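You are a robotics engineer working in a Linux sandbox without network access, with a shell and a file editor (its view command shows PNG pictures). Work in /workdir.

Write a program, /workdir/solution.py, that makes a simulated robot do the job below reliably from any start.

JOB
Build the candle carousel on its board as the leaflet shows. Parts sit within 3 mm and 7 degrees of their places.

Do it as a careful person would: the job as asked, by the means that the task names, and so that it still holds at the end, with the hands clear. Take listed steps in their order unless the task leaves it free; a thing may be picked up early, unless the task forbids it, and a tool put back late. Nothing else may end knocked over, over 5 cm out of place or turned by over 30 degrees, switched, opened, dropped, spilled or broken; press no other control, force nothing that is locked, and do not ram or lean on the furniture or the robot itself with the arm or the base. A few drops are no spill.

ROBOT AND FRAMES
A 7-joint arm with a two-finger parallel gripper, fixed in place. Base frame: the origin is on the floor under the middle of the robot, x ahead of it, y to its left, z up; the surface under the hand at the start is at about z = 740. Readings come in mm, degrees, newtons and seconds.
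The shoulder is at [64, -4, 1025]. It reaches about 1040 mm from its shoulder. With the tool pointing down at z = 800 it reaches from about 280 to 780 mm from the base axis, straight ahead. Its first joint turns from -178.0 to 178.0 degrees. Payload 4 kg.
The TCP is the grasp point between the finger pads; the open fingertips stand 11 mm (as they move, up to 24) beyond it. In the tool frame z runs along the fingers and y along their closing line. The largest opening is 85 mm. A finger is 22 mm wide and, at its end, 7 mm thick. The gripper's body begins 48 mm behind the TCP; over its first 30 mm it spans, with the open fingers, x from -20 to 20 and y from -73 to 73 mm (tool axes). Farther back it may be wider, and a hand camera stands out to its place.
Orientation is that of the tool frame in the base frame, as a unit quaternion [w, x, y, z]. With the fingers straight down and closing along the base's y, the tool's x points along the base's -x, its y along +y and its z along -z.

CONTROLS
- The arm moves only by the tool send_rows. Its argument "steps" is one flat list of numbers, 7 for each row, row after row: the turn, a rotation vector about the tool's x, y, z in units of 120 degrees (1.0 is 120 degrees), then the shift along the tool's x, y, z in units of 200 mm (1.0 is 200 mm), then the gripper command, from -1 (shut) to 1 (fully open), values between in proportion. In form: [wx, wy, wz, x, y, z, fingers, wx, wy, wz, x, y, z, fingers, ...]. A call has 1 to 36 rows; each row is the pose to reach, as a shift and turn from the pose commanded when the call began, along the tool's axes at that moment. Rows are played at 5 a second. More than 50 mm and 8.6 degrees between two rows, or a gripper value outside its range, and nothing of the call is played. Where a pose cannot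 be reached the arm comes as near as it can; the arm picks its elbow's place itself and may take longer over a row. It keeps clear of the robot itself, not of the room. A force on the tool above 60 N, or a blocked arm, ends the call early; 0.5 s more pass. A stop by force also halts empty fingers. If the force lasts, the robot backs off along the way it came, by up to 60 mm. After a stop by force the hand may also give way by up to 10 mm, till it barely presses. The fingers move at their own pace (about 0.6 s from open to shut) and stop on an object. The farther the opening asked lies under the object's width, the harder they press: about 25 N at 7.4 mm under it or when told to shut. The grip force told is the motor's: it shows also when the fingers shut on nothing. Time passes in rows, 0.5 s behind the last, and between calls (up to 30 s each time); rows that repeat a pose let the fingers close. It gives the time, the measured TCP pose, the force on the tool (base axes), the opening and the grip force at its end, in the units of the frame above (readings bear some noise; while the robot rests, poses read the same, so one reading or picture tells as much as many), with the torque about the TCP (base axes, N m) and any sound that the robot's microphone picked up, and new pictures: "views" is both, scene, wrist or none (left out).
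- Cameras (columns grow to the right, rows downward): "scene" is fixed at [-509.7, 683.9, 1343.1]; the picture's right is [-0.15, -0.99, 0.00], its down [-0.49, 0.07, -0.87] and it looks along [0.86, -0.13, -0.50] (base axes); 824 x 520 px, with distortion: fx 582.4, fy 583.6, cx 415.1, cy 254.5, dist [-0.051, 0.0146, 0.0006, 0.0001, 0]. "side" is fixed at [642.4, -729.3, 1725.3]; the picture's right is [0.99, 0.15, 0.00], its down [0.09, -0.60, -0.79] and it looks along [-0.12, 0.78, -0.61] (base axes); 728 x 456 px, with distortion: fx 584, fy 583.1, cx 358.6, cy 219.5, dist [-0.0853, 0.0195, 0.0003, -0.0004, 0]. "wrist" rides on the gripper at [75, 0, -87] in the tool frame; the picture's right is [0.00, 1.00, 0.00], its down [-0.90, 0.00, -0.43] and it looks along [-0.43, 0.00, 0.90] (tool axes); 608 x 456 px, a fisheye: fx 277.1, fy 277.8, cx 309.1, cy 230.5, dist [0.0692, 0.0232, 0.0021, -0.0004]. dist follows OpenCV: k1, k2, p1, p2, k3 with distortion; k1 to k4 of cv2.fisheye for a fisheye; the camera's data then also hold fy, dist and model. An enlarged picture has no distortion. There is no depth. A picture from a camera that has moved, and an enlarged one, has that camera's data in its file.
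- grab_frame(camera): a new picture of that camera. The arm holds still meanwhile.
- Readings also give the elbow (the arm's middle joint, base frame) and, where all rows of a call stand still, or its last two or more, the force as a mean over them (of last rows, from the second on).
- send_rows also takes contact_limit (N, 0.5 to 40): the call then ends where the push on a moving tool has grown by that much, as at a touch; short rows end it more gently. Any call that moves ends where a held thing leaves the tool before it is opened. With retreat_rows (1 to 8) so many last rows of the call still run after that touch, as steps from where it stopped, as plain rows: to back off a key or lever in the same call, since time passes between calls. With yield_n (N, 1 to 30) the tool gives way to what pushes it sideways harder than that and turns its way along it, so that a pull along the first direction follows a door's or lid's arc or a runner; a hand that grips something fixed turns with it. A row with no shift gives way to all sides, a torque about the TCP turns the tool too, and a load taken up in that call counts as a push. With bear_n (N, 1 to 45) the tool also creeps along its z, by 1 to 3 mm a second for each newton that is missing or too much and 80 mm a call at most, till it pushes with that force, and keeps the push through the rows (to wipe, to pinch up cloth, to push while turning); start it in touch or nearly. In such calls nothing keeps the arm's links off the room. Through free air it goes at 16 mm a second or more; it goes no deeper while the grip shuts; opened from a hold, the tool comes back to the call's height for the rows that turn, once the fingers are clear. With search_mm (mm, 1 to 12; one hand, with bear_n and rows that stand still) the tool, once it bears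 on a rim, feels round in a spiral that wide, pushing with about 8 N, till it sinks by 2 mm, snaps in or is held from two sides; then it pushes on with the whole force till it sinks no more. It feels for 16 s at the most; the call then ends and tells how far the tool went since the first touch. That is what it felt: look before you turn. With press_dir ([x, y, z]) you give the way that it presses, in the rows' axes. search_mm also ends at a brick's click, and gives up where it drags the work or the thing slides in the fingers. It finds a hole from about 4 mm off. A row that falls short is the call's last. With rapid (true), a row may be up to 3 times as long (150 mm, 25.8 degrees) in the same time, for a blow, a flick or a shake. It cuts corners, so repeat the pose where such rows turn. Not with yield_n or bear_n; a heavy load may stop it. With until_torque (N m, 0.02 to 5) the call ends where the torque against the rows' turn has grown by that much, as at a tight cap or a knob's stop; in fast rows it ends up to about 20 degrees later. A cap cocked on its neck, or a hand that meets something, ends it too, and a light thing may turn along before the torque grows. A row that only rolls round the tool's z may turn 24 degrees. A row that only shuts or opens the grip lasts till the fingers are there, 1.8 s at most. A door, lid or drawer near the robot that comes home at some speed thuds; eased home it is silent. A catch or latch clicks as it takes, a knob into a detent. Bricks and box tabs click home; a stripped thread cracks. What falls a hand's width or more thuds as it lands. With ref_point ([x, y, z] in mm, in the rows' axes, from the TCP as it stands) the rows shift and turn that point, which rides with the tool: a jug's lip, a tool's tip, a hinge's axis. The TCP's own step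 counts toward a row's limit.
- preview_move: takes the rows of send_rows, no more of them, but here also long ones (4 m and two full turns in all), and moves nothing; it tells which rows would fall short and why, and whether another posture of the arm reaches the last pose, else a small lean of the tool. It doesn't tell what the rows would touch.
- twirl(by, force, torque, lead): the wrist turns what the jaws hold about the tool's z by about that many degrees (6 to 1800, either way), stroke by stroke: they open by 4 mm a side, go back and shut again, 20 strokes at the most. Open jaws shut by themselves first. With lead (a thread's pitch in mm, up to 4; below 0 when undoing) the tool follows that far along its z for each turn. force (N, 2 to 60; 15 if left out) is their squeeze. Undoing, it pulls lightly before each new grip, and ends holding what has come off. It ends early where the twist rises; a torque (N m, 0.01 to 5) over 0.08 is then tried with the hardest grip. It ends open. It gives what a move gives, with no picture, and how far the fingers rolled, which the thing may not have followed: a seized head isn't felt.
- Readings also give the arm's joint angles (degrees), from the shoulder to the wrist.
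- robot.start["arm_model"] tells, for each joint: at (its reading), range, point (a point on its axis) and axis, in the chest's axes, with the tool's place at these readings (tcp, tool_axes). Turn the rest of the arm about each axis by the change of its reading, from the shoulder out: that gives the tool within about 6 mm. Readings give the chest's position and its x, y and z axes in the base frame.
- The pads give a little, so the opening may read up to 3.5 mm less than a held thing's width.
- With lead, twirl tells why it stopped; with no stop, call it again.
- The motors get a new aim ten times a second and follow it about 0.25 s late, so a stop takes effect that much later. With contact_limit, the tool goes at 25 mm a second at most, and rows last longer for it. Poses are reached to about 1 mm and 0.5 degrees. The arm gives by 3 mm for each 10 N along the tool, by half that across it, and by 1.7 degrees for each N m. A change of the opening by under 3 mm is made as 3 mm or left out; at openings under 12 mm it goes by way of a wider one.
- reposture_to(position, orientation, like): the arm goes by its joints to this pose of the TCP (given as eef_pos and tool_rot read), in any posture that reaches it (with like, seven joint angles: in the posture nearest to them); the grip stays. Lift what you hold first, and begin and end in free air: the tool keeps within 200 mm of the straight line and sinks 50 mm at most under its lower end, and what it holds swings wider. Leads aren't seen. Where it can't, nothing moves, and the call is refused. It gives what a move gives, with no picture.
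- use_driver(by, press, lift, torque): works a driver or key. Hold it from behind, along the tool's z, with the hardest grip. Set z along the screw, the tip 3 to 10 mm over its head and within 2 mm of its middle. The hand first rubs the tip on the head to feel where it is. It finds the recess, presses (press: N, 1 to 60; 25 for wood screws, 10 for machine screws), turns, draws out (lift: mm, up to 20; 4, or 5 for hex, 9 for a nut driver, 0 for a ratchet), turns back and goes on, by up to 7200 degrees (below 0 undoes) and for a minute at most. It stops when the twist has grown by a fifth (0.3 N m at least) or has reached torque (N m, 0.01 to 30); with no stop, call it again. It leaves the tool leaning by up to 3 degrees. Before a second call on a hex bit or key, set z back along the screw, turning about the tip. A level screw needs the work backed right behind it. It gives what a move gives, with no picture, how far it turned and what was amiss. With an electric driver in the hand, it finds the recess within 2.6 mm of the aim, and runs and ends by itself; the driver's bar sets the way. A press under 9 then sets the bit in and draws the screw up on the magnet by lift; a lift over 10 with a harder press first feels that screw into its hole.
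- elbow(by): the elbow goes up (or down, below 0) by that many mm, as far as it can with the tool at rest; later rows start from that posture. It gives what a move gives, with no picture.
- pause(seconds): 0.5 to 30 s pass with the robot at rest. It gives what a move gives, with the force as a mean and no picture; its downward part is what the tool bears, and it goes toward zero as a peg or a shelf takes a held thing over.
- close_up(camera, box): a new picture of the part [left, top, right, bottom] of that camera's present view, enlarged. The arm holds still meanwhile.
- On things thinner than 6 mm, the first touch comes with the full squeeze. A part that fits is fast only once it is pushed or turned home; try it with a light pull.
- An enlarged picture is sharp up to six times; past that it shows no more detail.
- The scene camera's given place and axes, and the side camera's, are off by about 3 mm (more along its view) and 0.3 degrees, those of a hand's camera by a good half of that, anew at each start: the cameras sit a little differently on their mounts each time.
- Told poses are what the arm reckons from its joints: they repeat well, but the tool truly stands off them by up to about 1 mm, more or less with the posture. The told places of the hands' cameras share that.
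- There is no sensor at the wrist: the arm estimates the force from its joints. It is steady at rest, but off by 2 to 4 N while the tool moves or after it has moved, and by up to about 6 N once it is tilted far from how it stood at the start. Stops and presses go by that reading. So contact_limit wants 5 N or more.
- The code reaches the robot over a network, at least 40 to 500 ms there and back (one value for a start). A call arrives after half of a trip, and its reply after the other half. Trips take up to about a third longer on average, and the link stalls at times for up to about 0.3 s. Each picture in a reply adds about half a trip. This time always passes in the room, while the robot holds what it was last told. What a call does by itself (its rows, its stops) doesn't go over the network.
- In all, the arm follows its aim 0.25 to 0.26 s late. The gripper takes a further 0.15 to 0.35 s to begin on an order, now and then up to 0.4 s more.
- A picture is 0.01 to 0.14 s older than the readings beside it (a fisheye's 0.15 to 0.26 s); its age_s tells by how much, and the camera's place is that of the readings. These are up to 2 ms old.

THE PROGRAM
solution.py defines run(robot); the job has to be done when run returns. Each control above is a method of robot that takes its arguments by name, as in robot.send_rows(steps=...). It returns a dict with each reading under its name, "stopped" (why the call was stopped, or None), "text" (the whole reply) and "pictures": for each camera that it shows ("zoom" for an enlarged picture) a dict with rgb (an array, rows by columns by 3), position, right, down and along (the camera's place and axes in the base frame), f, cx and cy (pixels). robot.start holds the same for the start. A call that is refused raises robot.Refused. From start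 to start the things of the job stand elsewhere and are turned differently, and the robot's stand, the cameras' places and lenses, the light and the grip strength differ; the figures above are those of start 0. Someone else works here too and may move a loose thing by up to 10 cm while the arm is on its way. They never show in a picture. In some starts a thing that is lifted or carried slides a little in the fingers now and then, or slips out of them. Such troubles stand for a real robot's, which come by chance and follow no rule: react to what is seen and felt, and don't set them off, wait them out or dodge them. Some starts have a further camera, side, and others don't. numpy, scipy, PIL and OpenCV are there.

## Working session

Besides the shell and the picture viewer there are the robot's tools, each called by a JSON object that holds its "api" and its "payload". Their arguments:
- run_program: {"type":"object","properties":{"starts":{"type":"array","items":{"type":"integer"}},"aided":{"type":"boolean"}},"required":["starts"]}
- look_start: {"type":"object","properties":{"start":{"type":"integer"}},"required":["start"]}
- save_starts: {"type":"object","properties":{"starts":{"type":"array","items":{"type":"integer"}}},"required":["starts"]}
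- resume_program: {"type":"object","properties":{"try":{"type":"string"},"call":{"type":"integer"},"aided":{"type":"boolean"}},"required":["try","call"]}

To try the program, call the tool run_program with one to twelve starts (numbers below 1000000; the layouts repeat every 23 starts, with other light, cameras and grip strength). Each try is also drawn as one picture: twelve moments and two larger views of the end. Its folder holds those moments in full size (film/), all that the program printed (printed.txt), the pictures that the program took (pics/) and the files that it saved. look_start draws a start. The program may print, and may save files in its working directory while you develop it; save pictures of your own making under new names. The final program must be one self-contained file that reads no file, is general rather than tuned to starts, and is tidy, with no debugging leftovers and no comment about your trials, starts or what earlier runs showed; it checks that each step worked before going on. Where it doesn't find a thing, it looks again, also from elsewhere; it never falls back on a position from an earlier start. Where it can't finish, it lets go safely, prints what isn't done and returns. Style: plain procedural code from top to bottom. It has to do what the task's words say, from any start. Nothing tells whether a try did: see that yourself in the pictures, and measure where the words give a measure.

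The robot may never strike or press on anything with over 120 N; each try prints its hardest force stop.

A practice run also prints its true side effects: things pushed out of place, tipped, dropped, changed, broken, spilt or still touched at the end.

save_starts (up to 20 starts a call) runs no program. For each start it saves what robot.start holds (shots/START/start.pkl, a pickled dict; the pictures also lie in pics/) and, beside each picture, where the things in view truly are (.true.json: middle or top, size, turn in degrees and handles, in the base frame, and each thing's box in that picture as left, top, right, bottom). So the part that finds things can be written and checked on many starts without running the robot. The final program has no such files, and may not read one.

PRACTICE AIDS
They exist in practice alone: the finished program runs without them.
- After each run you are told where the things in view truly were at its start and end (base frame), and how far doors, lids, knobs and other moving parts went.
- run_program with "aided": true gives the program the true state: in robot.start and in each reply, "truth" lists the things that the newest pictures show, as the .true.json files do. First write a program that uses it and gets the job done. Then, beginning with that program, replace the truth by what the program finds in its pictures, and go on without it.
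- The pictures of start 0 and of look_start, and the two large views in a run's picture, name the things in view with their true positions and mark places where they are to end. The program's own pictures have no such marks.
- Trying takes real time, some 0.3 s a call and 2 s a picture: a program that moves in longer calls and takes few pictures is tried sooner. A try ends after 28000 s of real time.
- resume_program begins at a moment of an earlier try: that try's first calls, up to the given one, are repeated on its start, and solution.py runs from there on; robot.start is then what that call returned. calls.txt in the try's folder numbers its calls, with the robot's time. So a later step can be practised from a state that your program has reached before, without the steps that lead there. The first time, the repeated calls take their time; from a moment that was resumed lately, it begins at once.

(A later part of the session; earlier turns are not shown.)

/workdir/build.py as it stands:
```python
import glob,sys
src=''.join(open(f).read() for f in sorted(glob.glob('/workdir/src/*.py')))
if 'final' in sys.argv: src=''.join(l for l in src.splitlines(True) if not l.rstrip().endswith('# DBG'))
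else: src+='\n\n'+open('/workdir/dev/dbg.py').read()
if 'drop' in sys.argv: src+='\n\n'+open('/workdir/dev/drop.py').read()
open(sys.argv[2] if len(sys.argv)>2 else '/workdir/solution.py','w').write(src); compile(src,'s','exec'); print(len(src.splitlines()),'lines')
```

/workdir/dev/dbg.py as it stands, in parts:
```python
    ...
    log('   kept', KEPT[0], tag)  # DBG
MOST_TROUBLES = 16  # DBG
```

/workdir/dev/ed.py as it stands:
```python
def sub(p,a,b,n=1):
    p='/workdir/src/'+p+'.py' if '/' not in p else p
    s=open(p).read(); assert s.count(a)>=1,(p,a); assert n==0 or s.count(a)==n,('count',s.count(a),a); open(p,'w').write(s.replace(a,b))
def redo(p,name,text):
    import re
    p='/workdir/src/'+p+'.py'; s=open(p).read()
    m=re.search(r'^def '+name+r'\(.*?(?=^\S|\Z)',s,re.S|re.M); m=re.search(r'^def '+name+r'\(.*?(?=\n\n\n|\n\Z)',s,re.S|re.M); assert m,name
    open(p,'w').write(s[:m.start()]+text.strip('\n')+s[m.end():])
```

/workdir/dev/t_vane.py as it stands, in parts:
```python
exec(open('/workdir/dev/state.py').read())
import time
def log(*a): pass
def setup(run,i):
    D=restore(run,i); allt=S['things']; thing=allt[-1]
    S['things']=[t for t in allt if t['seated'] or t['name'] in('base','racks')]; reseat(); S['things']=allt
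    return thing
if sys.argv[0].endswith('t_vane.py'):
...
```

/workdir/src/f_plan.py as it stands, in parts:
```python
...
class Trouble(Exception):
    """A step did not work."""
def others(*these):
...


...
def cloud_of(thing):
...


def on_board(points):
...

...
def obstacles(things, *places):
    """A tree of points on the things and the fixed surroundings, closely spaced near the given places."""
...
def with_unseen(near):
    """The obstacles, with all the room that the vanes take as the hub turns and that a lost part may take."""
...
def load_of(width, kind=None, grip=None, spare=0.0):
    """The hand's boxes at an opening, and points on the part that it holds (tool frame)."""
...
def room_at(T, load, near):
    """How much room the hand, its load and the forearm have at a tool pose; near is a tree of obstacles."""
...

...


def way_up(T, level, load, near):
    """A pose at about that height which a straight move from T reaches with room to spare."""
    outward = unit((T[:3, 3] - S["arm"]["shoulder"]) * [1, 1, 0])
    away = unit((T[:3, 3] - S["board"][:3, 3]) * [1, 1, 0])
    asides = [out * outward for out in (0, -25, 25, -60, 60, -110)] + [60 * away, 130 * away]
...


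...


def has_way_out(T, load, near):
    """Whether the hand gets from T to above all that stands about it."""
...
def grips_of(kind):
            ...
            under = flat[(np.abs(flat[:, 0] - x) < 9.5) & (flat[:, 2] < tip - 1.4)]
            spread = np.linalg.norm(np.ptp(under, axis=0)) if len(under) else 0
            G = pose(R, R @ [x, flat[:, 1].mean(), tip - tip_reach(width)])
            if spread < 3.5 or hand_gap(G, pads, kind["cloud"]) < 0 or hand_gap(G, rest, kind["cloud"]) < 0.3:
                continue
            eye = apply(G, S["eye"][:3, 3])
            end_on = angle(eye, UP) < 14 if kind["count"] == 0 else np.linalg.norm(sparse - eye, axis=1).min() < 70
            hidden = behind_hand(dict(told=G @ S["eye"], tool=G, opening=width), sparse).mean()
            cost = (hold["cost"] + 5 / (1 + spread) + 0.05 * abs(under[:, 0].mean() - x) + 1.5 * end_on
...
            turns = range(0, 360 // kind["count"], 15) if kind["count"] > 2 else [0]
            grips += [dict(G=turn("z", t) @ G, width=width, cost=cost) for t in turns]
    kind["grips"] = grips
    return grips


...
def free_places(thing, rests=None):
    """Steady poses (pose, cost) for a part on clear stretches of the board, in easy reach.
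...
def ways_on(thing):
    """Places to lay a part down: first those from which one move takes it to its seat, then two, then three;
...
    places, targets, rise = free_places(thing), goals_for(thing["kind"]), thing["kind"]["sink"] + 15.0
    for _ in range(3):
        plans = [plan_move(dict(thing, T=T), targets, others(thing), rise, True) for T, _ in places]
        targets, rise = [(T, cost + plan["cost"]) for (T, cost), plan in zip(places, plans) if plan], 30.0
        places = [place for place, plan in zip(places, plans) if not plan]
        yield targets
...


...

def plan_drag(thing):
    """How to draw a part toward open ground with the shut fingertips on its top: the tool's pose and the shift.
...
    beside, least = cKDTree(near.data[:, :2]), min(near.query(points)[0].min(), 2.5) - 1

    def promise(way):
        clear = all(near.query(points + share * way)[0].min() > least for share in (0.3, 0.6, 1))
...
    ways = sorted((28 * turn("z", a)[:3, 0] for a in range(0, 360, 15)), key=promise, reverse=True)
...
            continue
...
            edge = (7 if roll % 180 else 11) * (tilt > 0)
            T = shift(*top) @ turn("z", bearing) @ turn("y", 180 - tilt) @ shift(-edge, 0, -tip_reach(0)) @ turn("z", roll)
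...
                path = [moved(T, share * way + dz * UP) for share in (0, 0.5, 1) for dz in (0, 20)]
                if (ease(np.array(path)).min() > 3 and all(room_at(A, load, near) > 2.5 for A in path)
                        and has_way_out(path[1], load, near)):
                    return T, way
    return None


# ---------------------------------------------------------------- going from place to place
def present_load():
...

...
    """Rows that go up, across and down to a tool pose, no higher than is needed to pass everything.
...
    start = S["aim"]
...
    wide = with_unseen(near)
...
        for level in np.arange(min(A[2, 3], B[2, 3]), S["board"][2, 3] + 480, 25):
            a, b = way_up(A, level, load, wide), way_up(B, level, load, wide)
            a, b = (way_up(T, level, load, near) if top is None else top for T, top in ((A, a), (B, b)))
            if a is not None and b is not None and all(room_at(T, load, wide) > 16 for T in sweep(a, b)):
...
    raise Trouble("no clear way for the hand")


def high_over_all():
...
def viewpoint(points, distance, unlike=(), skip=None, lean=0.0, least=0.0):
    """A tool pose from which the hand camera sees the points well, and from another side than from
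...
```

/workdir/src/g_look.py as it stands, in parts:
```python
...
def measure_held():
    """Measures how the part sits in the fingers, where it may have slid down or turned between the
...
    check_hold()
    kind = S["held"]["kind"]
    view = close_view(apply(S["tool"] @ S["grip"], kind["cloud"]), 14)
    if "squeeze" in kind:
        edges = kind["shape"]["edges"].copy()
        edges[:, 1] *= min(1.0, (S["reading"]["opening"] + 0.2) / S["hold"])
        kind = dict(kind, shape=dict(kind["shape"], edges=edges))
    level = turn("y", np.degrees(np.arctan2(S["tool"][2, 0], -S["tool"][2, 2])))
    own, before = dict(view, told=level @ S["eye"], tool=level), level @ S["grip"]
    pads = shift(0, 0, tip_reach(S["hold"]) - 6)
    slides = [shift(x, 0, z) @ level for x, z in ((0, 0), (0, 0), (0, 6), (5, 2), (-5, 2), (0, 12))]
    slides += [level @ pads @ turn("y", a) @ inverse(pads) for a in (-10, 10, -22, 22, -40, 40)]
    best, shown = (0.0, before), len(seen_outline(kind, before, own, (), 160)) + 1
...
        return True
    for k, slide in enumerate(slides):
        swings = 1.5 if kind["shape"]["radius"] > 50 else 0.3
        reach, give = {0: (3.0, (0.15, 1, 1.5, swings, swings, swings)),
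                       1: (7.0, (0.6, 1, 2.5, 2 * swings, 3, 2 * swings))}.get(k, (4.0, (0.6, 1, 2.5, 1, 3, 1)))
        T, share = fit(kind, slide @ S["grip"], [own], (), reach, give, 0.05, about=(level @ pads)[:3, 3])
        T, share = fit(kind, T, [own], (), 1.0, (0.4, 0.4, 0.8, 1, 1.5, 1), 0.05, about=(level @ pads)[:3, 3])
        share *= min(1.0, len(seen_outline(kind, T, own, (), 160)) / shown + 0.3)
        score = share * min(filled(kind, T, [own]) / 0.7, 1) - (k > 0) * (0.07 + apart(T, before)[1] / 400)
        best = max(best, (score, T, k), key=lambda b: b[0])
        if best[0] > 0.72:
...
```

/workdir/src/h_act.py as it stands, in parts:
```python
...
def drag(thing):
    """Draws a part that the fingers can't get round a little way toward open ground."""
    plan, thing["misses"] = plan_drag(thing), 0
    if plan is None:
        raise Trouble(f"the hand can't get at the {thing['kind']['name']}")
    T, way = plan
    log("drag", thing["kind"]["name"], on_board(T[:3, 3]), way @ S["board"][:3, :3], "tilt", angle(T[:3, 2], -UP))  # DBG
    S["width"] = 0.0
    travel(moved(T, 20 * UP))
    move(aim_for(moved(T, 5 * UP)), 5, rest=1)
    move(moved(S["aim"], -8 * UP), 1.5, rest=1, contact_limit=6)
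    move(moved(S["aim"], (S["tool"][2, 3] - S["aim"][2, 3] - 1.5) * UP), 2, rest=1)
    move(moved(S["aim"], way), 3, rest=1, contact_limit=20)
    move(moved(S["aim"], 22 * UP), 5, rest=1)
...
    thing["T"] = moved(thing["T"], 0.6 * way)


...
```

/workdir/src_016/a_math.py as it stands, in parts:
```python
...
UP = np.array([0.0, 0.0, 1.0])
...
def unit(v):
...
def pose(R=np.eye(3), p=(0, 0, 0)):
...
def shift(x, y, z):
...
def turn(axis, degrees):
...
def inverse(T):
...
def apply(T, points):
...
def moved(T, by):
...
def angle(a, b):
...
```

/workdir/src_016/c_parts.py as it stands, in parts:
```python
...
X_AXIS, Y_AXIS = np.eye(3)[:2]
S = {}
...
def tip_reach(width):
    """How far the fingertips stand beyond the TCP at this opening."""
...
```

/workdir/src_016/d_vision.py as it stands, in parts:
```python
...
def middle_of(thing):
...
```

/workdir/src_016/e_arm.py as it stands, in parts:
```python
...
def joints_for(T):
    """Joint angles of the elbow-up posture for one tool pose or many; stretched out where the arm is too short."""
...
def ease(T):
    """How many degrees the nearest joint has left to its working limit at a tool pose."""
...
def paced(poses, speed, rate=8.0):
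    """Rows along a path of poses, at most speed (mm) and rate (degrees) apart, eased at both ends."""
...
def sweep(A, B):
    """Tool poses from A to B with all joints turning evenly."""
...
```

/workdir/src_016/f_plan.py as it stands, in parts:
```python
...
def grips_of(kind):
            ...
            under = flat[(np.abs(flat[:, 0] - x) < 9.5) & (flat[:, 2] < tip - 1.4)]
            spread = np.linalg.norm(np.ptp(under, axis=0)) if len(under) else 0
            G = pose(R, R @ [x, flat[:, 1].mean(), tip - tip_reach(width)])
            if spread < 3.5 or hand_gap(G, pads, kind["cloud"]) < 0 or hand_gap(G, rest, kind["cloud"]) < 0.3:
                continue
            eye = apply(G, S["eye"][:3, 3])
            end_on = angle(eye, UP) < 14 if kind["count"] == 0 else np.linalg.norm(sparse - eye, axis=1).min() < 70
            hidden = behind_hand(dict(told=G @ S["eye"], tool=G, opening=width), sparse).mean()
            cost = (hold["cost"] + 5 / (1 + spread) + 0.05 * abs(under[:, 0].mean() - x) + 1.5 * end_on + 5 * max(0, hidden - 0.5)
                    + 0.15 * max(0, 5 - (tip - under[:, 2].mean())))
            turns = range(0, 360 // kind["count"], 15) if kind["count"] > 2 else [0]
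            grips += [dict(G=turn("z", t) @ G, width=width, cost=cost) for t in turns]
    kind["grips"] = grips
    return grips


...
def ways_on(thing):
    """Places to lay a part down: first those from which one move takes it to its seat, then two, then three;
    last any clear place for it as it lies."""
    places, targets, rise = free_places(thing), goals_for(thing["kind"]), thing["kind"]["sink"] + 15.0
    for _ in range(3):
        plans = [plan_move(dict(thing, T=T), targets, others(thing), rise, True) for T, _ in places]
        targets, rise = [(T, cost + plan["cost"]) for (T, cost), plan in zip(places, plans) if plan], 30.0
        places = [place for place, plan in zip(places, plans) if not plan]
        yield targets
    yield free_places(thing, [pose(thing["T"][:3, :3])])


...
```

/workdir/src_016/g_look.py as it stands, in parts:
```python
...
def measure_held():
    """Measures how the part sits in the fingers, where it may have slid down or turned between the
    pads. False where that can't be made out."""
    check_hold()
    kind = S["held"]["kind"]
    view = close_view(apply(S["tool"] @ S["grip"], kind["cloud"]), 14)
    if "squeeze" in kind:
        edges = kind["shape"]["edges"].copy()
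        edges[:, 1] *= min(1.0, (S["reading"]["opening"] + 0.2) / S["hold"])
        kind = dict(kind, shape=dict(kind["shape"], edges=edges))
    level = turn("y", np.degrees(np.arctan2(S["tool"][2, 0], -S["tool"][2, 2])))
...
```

```bash
cd /workdir && grep -n "def moved" -A6 src/a_math.py && cat > /tmp/e.py <<'EOF'
exec(open('/workdir/dev/ed.py').read())
redo('f_plan','way_up','''
def straight_moves(T, shifts, load, near):
    """The ends of those of the shifts from T that keep within the joints' ranges and have room all the way."""
    least, slack = min(room_at(T, load, near) - 1.5, 5.0), min(ease(T), 0) - 3
    for by in shifts:
        count = int(np.linalg.norm(by) / 12) + 1
        poses = np.array([moved(T, by * (k + 1) / count) for k in range(count)])
        if ease(poses).min() > slack and all(room_at(A, load, near) > least for A in poses):
            yield poses[-1]


def way_up(T, level, load, near):
    """A pose at about that height which a straight move from T reaches with room to spare."""
    outward = unit((T[:3, 3] - S["arm"]["shoulder"]) * [1, 1, 0])
    away = unit((T[:3, 3] - S["board"][:3, 3]) * [1, 1, 0])
    asides = [out * outward for out in (0, -25, 25, -60, 60, -110)] + [60 * away, 130 * away]
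    shifts = [way * max(level - T[2, 3], 0) / max(way[2], 0.3) + aside
              for way in (UP, UP - T[:3, 2], -T[:3, 2]) for aside in asides]
    return next(straight_moves(T, shifts, load, near), None)


def step_aside(T, load, near, wide):
    """A pose a short straight move from T, farther from the carousel and with more room."""
    shifts = [reach * unit(way) for way in itertools.product((-1, 0, 1), repeat=3) if any(way) for reach in (45, 100)]
    return max([T, *straight_moves(T, shifts, load, near)],
               key=lambda A: min(room_at(A, load, wide), 20) + min(np.hypot(*on_board(A[:3, 3])[:2]), 260) / 10)
''')
redo('f_plan','way_to','''
def way_to(end):
    """Rows that go up, across and down to a tool pose, no higher than is needed to pass everything.
    Where there is no such way, it begins and ends with a step aside."""
    start = S["aim"]
    near, load = obstacles(others(S["held"]), start[:3, 3], end[:3, 3]), present_load()
    wide = with_unseen(near)
    for detour in (False, True):
        A, B = (step_aside(T, load, near, wide) if detour else T for T in (start, end))
        for level in np.arange(min(A[2, 3], B[2, 3]), S["board"][2, 3] + 480, 25):
            a, b = way_up(A, level, load, wide), way_up(B, level, load, wide)
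            a, b = (way_up(T, level, load, near) if top is None else top for T, top in ((A, a), (B, b)))
            if a is not None and b is not None and all(room_at(T, load, wide) > 16 for T in sweep(a, b)):
                log("travel", A[:3, 3], B[:3, 3], level, joints_for(B), "DETOUR" * detour)  # DBG
                rows = paced([A, a], 25.0) + paced(sweep(a, b), 32.0 if S["held"] else 45.0) + [b] + paced([b, B], 25.0)
                return paced([start, A], 15.0) * detour + rows + paced([B, end], 15.0) * detour + [end] * 2
    raise Trouble("no clear way for the hand")
''')
redo('f_plan','plan_drag','''
def plan_drag(thing):
    """How to draw a part toward open ground with the shut fingertips on its top: the tool's pose and the shift.
    They bear where the part is firm, or as near to there along it as they can get."""
    kind, points, load = thing["kind"], cloud_of(thing), load_of(0.0)
    near = obstacles(others(thing), middle_of(thing))
    beside, least = cKDTree(near.data[:, :2]), min(near.query(points)[0].min(), 2.5) - 1

    def promise(way):
        clear = all(near.query(points + share * way)[0].min() > least for share in (0.3, 0.6, 1))
        outward = np.hypot(*on_board(middle_of(thing) + way)[:2])
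        return (on_board(points + way)[:, 1].min() > -195, outward > min(np.hypot(*on_board(middle_of(thing))[:2]) + 12, 190),
                clear, np.minimum(beside.query((points + way)[:, :2])[0], 40).mean())
    ways = sorted((28 * turn("z", a)[:3, 0] for a in range(0, 360, 15)), key=promise, reverse=True)
    for along in (0, 30, -30, 65, -60):
        spot = apply(thing["T"], kind.get("firm", kind["weight"]) + along * (UP if kind["round"] else X_AXIS))
        under = points[np.linalg.norm((points - spot)[:, :2], axis=1) < 7]
        if not len(under):
            continue
        top = under[under[:, 2].argmax()]
        for tilt, bearing, roll in itertools.product((0, 20, 35, 50), range(0, 360, 30), (0, 90, 180, 270)):
            edge = (7 if roll % 180 else 11) * (tilt > 0)
            T = shift(*top) @ turn("z", bearing) @ turn("y", 180 - tilt) @ shift(-edge, 0, -tip_reach(0)) @ turn("z", roll)
            for way in ways[:4] if (tilt or not bearing % 60) and ease(T) > 3 and room_at(T, load, near) > 2.5 else []:
                path = [moved(T, share * way + dz * UP) for share in (0, 0.5, 1) for dz in (0, 20)]
                if (ease(np.array(path)).min() > 3 and all(room_at(A, load, near) > 2.5 for A in path)
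                        and has_way_out(path[1], load, near)):
                    return T, way
    return None
''')
sub('f_plan','''+ 1.5 * end_on + 5 * max(0, hidden - 0.5)
                    + 0.15 * max(0, 5 - (tip - under[:, 2].mean())))''','''+ 1.5 * end_on
                    + 5 * max(0, hidden - 0.5) + 7 * (hidden > 0.68) + 0.15 * max(0, 5 - (tip - under[:, 2].mean())))''')
sub('f_plan','''    last any clear place for it as it lies."""''','''    last any clear place for it as it lies, but the beam aslant, so that it tips from its edge onto its face."""''')
sub('f_plan','''    yield free_places(thing, [pose(thing["T"][:3, :3])])''','''    yield free_places(thing, [pose(thing["T"][:3, :3]) @ turn("x", 40 * (thing["kind"]["name"] == "beam"))])''')
sub('g_look','''    for k, slide in enumerate(slides):
''','''    if shown < 20:
        return True
    for k, slide in enumerate(slides):
''')
sub('g_look','''pads. False where that can't be made out."""''','''pads. False where it doesn't look as it should; a part that the hand hides is taken to sit as gripped."""''')
sub('h_act','''    thing["T"] = moved(thing["T"], 0.6 * way)
''','''    S["unsure"] |= bool(np.hypot(*on_board(cloud_of(thing))[:, :2].T).min() < 90)
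    thing["T"] = moved(thing["T"], 0.6 * way)
''')
EOF
python /tmp/e.py && cat > /tmp/t3.py <<'EOF'
import sys; sys.argv=['x']
exec(open('/workdir/dev/t_vane.py').read().split("if sys.argv")[0])
thing=setup('016_start83',214); S['things']=others(thing)
A=S['aim'].copy(); A[:3,3]=[558.4,190.9,827.2]; S['aim']=S['tool']=A; S['width']=40.; S['reading']={'opening':40.,'joint angles':[25.7,57.8,4.4,56.6,2.2,86,-24.8]}
K['vane']['lifted']=True
t0=time.time(); B=viewpoint(apply(S['board'],[[200,0,0]]),300); rows=way_to(B); print(len(rows),[on_board(r[:3,3]).round() for r in rows[::3]],time.time()-t0)
for run,i in (('016_start70',264),('016_start70',219),('016_start73',355),('016_start73',135),('015_start56',240),('015_start52',286)):
    thing=setup(run,i); S['reading']={'opening':40.,'joint angles':[0]*7}; t0=time.time(); p=plan_drag(thing)
    print(run,i,on_board(middle_of(thing)).round(),p and (apply(inverse(thing['T']),apply(p[0],[0,0,tip_reach(0)])).round(),round(angle(p[0][:3,2],-UP)),(p[1]@S['board'][:3,:3]).round()),round(time.time()-t0))
EOF
python /tmp/t3.py; python dev/t_rests.py beam vane
```

```text
53:def moved(T, by):
54-    T = T.copy()
55-    T[..., :3, 3] += by
56-    return T
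57-
58-
59-def angle(a, b):
47 [array([-138.,   54.,   57.]), array([-181.,   54.,   57.]), array([-224.,   54.,   57.]), array([-226.,   45.,   90.]), array([-216.,   28.,  157.]), array([-206.,   11.,  224.]), array([-180.,   10.,  259.]), array([-48.,  34., 270.]), array([ 83.,   8., 273.]), array([194., -65., 266.]), array([ 237., -116.,  257.]), array([ 237., -116.,  201.]), array([ 237., -116.,  145.]), array([216., -96., 166.]), array([191., -71., 190.]), array([179., -58., 203.])] 0.6784937381744385
016_start70 264 [-67. 102.  -0.] (array([ 33., -14.,   1.]), 35, array([-28.,  -0.,  -0.])) 1
016_start70 219 [-67. 102.   0.] (array([ 4., -4., 17.]), 20, array([-28.,  -0.,  -0.])) 0
016_start73 355 [-64.  46.   9.] (array([64., -5.,  9.]), 35, array([ 0., 28.,  0.])) 0
016_start73 135 [-64.  45.  10.] (array([64.,  1.,  8.]), 20, array([ 0., 28.,  0.])) 0
015_start56 240 [-232.   74.   -7.] (array([ 14., -11.,   2.]), 20, array([-7., 27., -0.])) 0
015_start52 286 [-198.   60.  -11.] (array([ 9., -5., 12.]), 0, array([ 0., 28., -0.])) 0
beam up [1. 0. 0.] DIRECT cost 2.5 parts [0.2 1.1 1.3] w 24 tilts 45 45 [3s]
beam up [0. 1. 0.] VIA3 up [-0.    0.77 -0.64] cost 5.1 parts [1.8 0.2 3.2] w 11 tilts 0 40 [2s]
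beam up [-0. -0.  1.] DIRECT cost 0.8 parts [0.4 0.2 0.2] w 24 tilts 0 0 [0s]
vane up [1. 0. 0.] DIRECT cost 4.8 parts [2.  1.3 1.5] w 9.8 tilts 45 46 [1s]
vane up [0.14 0.97 0.2 ] VIA0 up [ 1. -0. -0.] cost 13.0 parts [ 2.   1.  10.1] w 12 tilts 38 45 [3s]
vane up [ 0.13 -0.86 -0.5 ] VIA0 up [-0.13 -0.64  0.76] cost 8.9 parts [1.6 2.1 5.3] w 12 tilts 29 50 [3s]
vane up [ 0.1  -0.97  0.2 ] VIA0 up [-0.13 -0.64  0.76] cost 7.2 parts [1.6 0.4 5.3] w 12 tilts 24 50 [3s]
vane up [0.   0.52 0.85] DIRECT cost 3.1 parts [0.4 2.3 0.4] w 9.8 tilts 24 16 [0s]
vane up [-0.    0.21 -0.98] VIA0 up [ 1. -0.  0.] cost 14.5 parts [ 2.5  1.5 10.4] w 9.8 tilts 32 60 [3s]
vane up [ 0.   -0.88  0.48] VIA0 up [-0.13 -0.64  0.76] cost 8.8 parts [1.3 2.1 5.4] w 12 tilts 22 50 [3s]
vane up [-0.07  0.41 -0.91] VIA0 up [ 1. -0.  0.] cost 15.6 parts [ 2.5  2.7 10.4] w 9.8 tilts 36 60 [4s]
vane up [-0.13 -0.64  0.76] DIRECT cost 3.9 parts [0.5 3.2 0.2] w 9.8 tilts 29 2 [0s]
```

```bash
cd /workdir && cat > /tmp/e.py <<'EOF'
exec(open('/workdir/dev/ed.py').read())
sub('f_plan','''    Where there is no such way, it begins and ends with a step aside."""''','''    Where there is no such way, it begins or ends with a step aside."""''')
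sub('f_plan','''    for detour in (False, True):
        A, B = (step_aside(T, load, near, wide) if detour else T for T in (start, end))
''','''    for first, last in itertools.product((False, True), repeat=2):
        A, B = (step_aside(T, load, near, wide) if aside else T for T, aside in ((start, first), (end, last)))
''')
sub('f_plan','"DETOUR" * detour)','"DETOUR" * (first or last))')
sub('f_plan','paced([start, A], 15.0) * detour + rows + paced([B, end], 15.0) * detour','paced([start, A], 15.0) * first + rows + paced([B, end], 15.0) * last')
sub('/workdir/dev/dbg.py','MOST_TROUBLES = 16','MOST_TROUBLES = 30')
EOF
python /tmp/e.py && python /tmp/t3.py | head -1 | cut -c1-600 && python build.py && rm -rf src_017 && cp -r src src_017; df -h /workdir | tail -1; du -sh runs
```

```text
36 [array([-138.,   54.,   57.]), array([-181.,   54.,   57.]), array([-224.,   54.,   57.]), array([-226.,   45.,   90.]), array([-216.,   28.,  157.]), array([-206.,   11.,  224.]), array([-182.,   10.,  259.]), array([-62.,  34., 266.]), array([ 58.,  16., 267.]), array([164., -45., 259.]), array([179., -58., 248.]), array([179., -58., 203.])] 1.8353934288024902
2297 lines
/dev/vda        252G   15G   67G  18% /
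13G	runs
```

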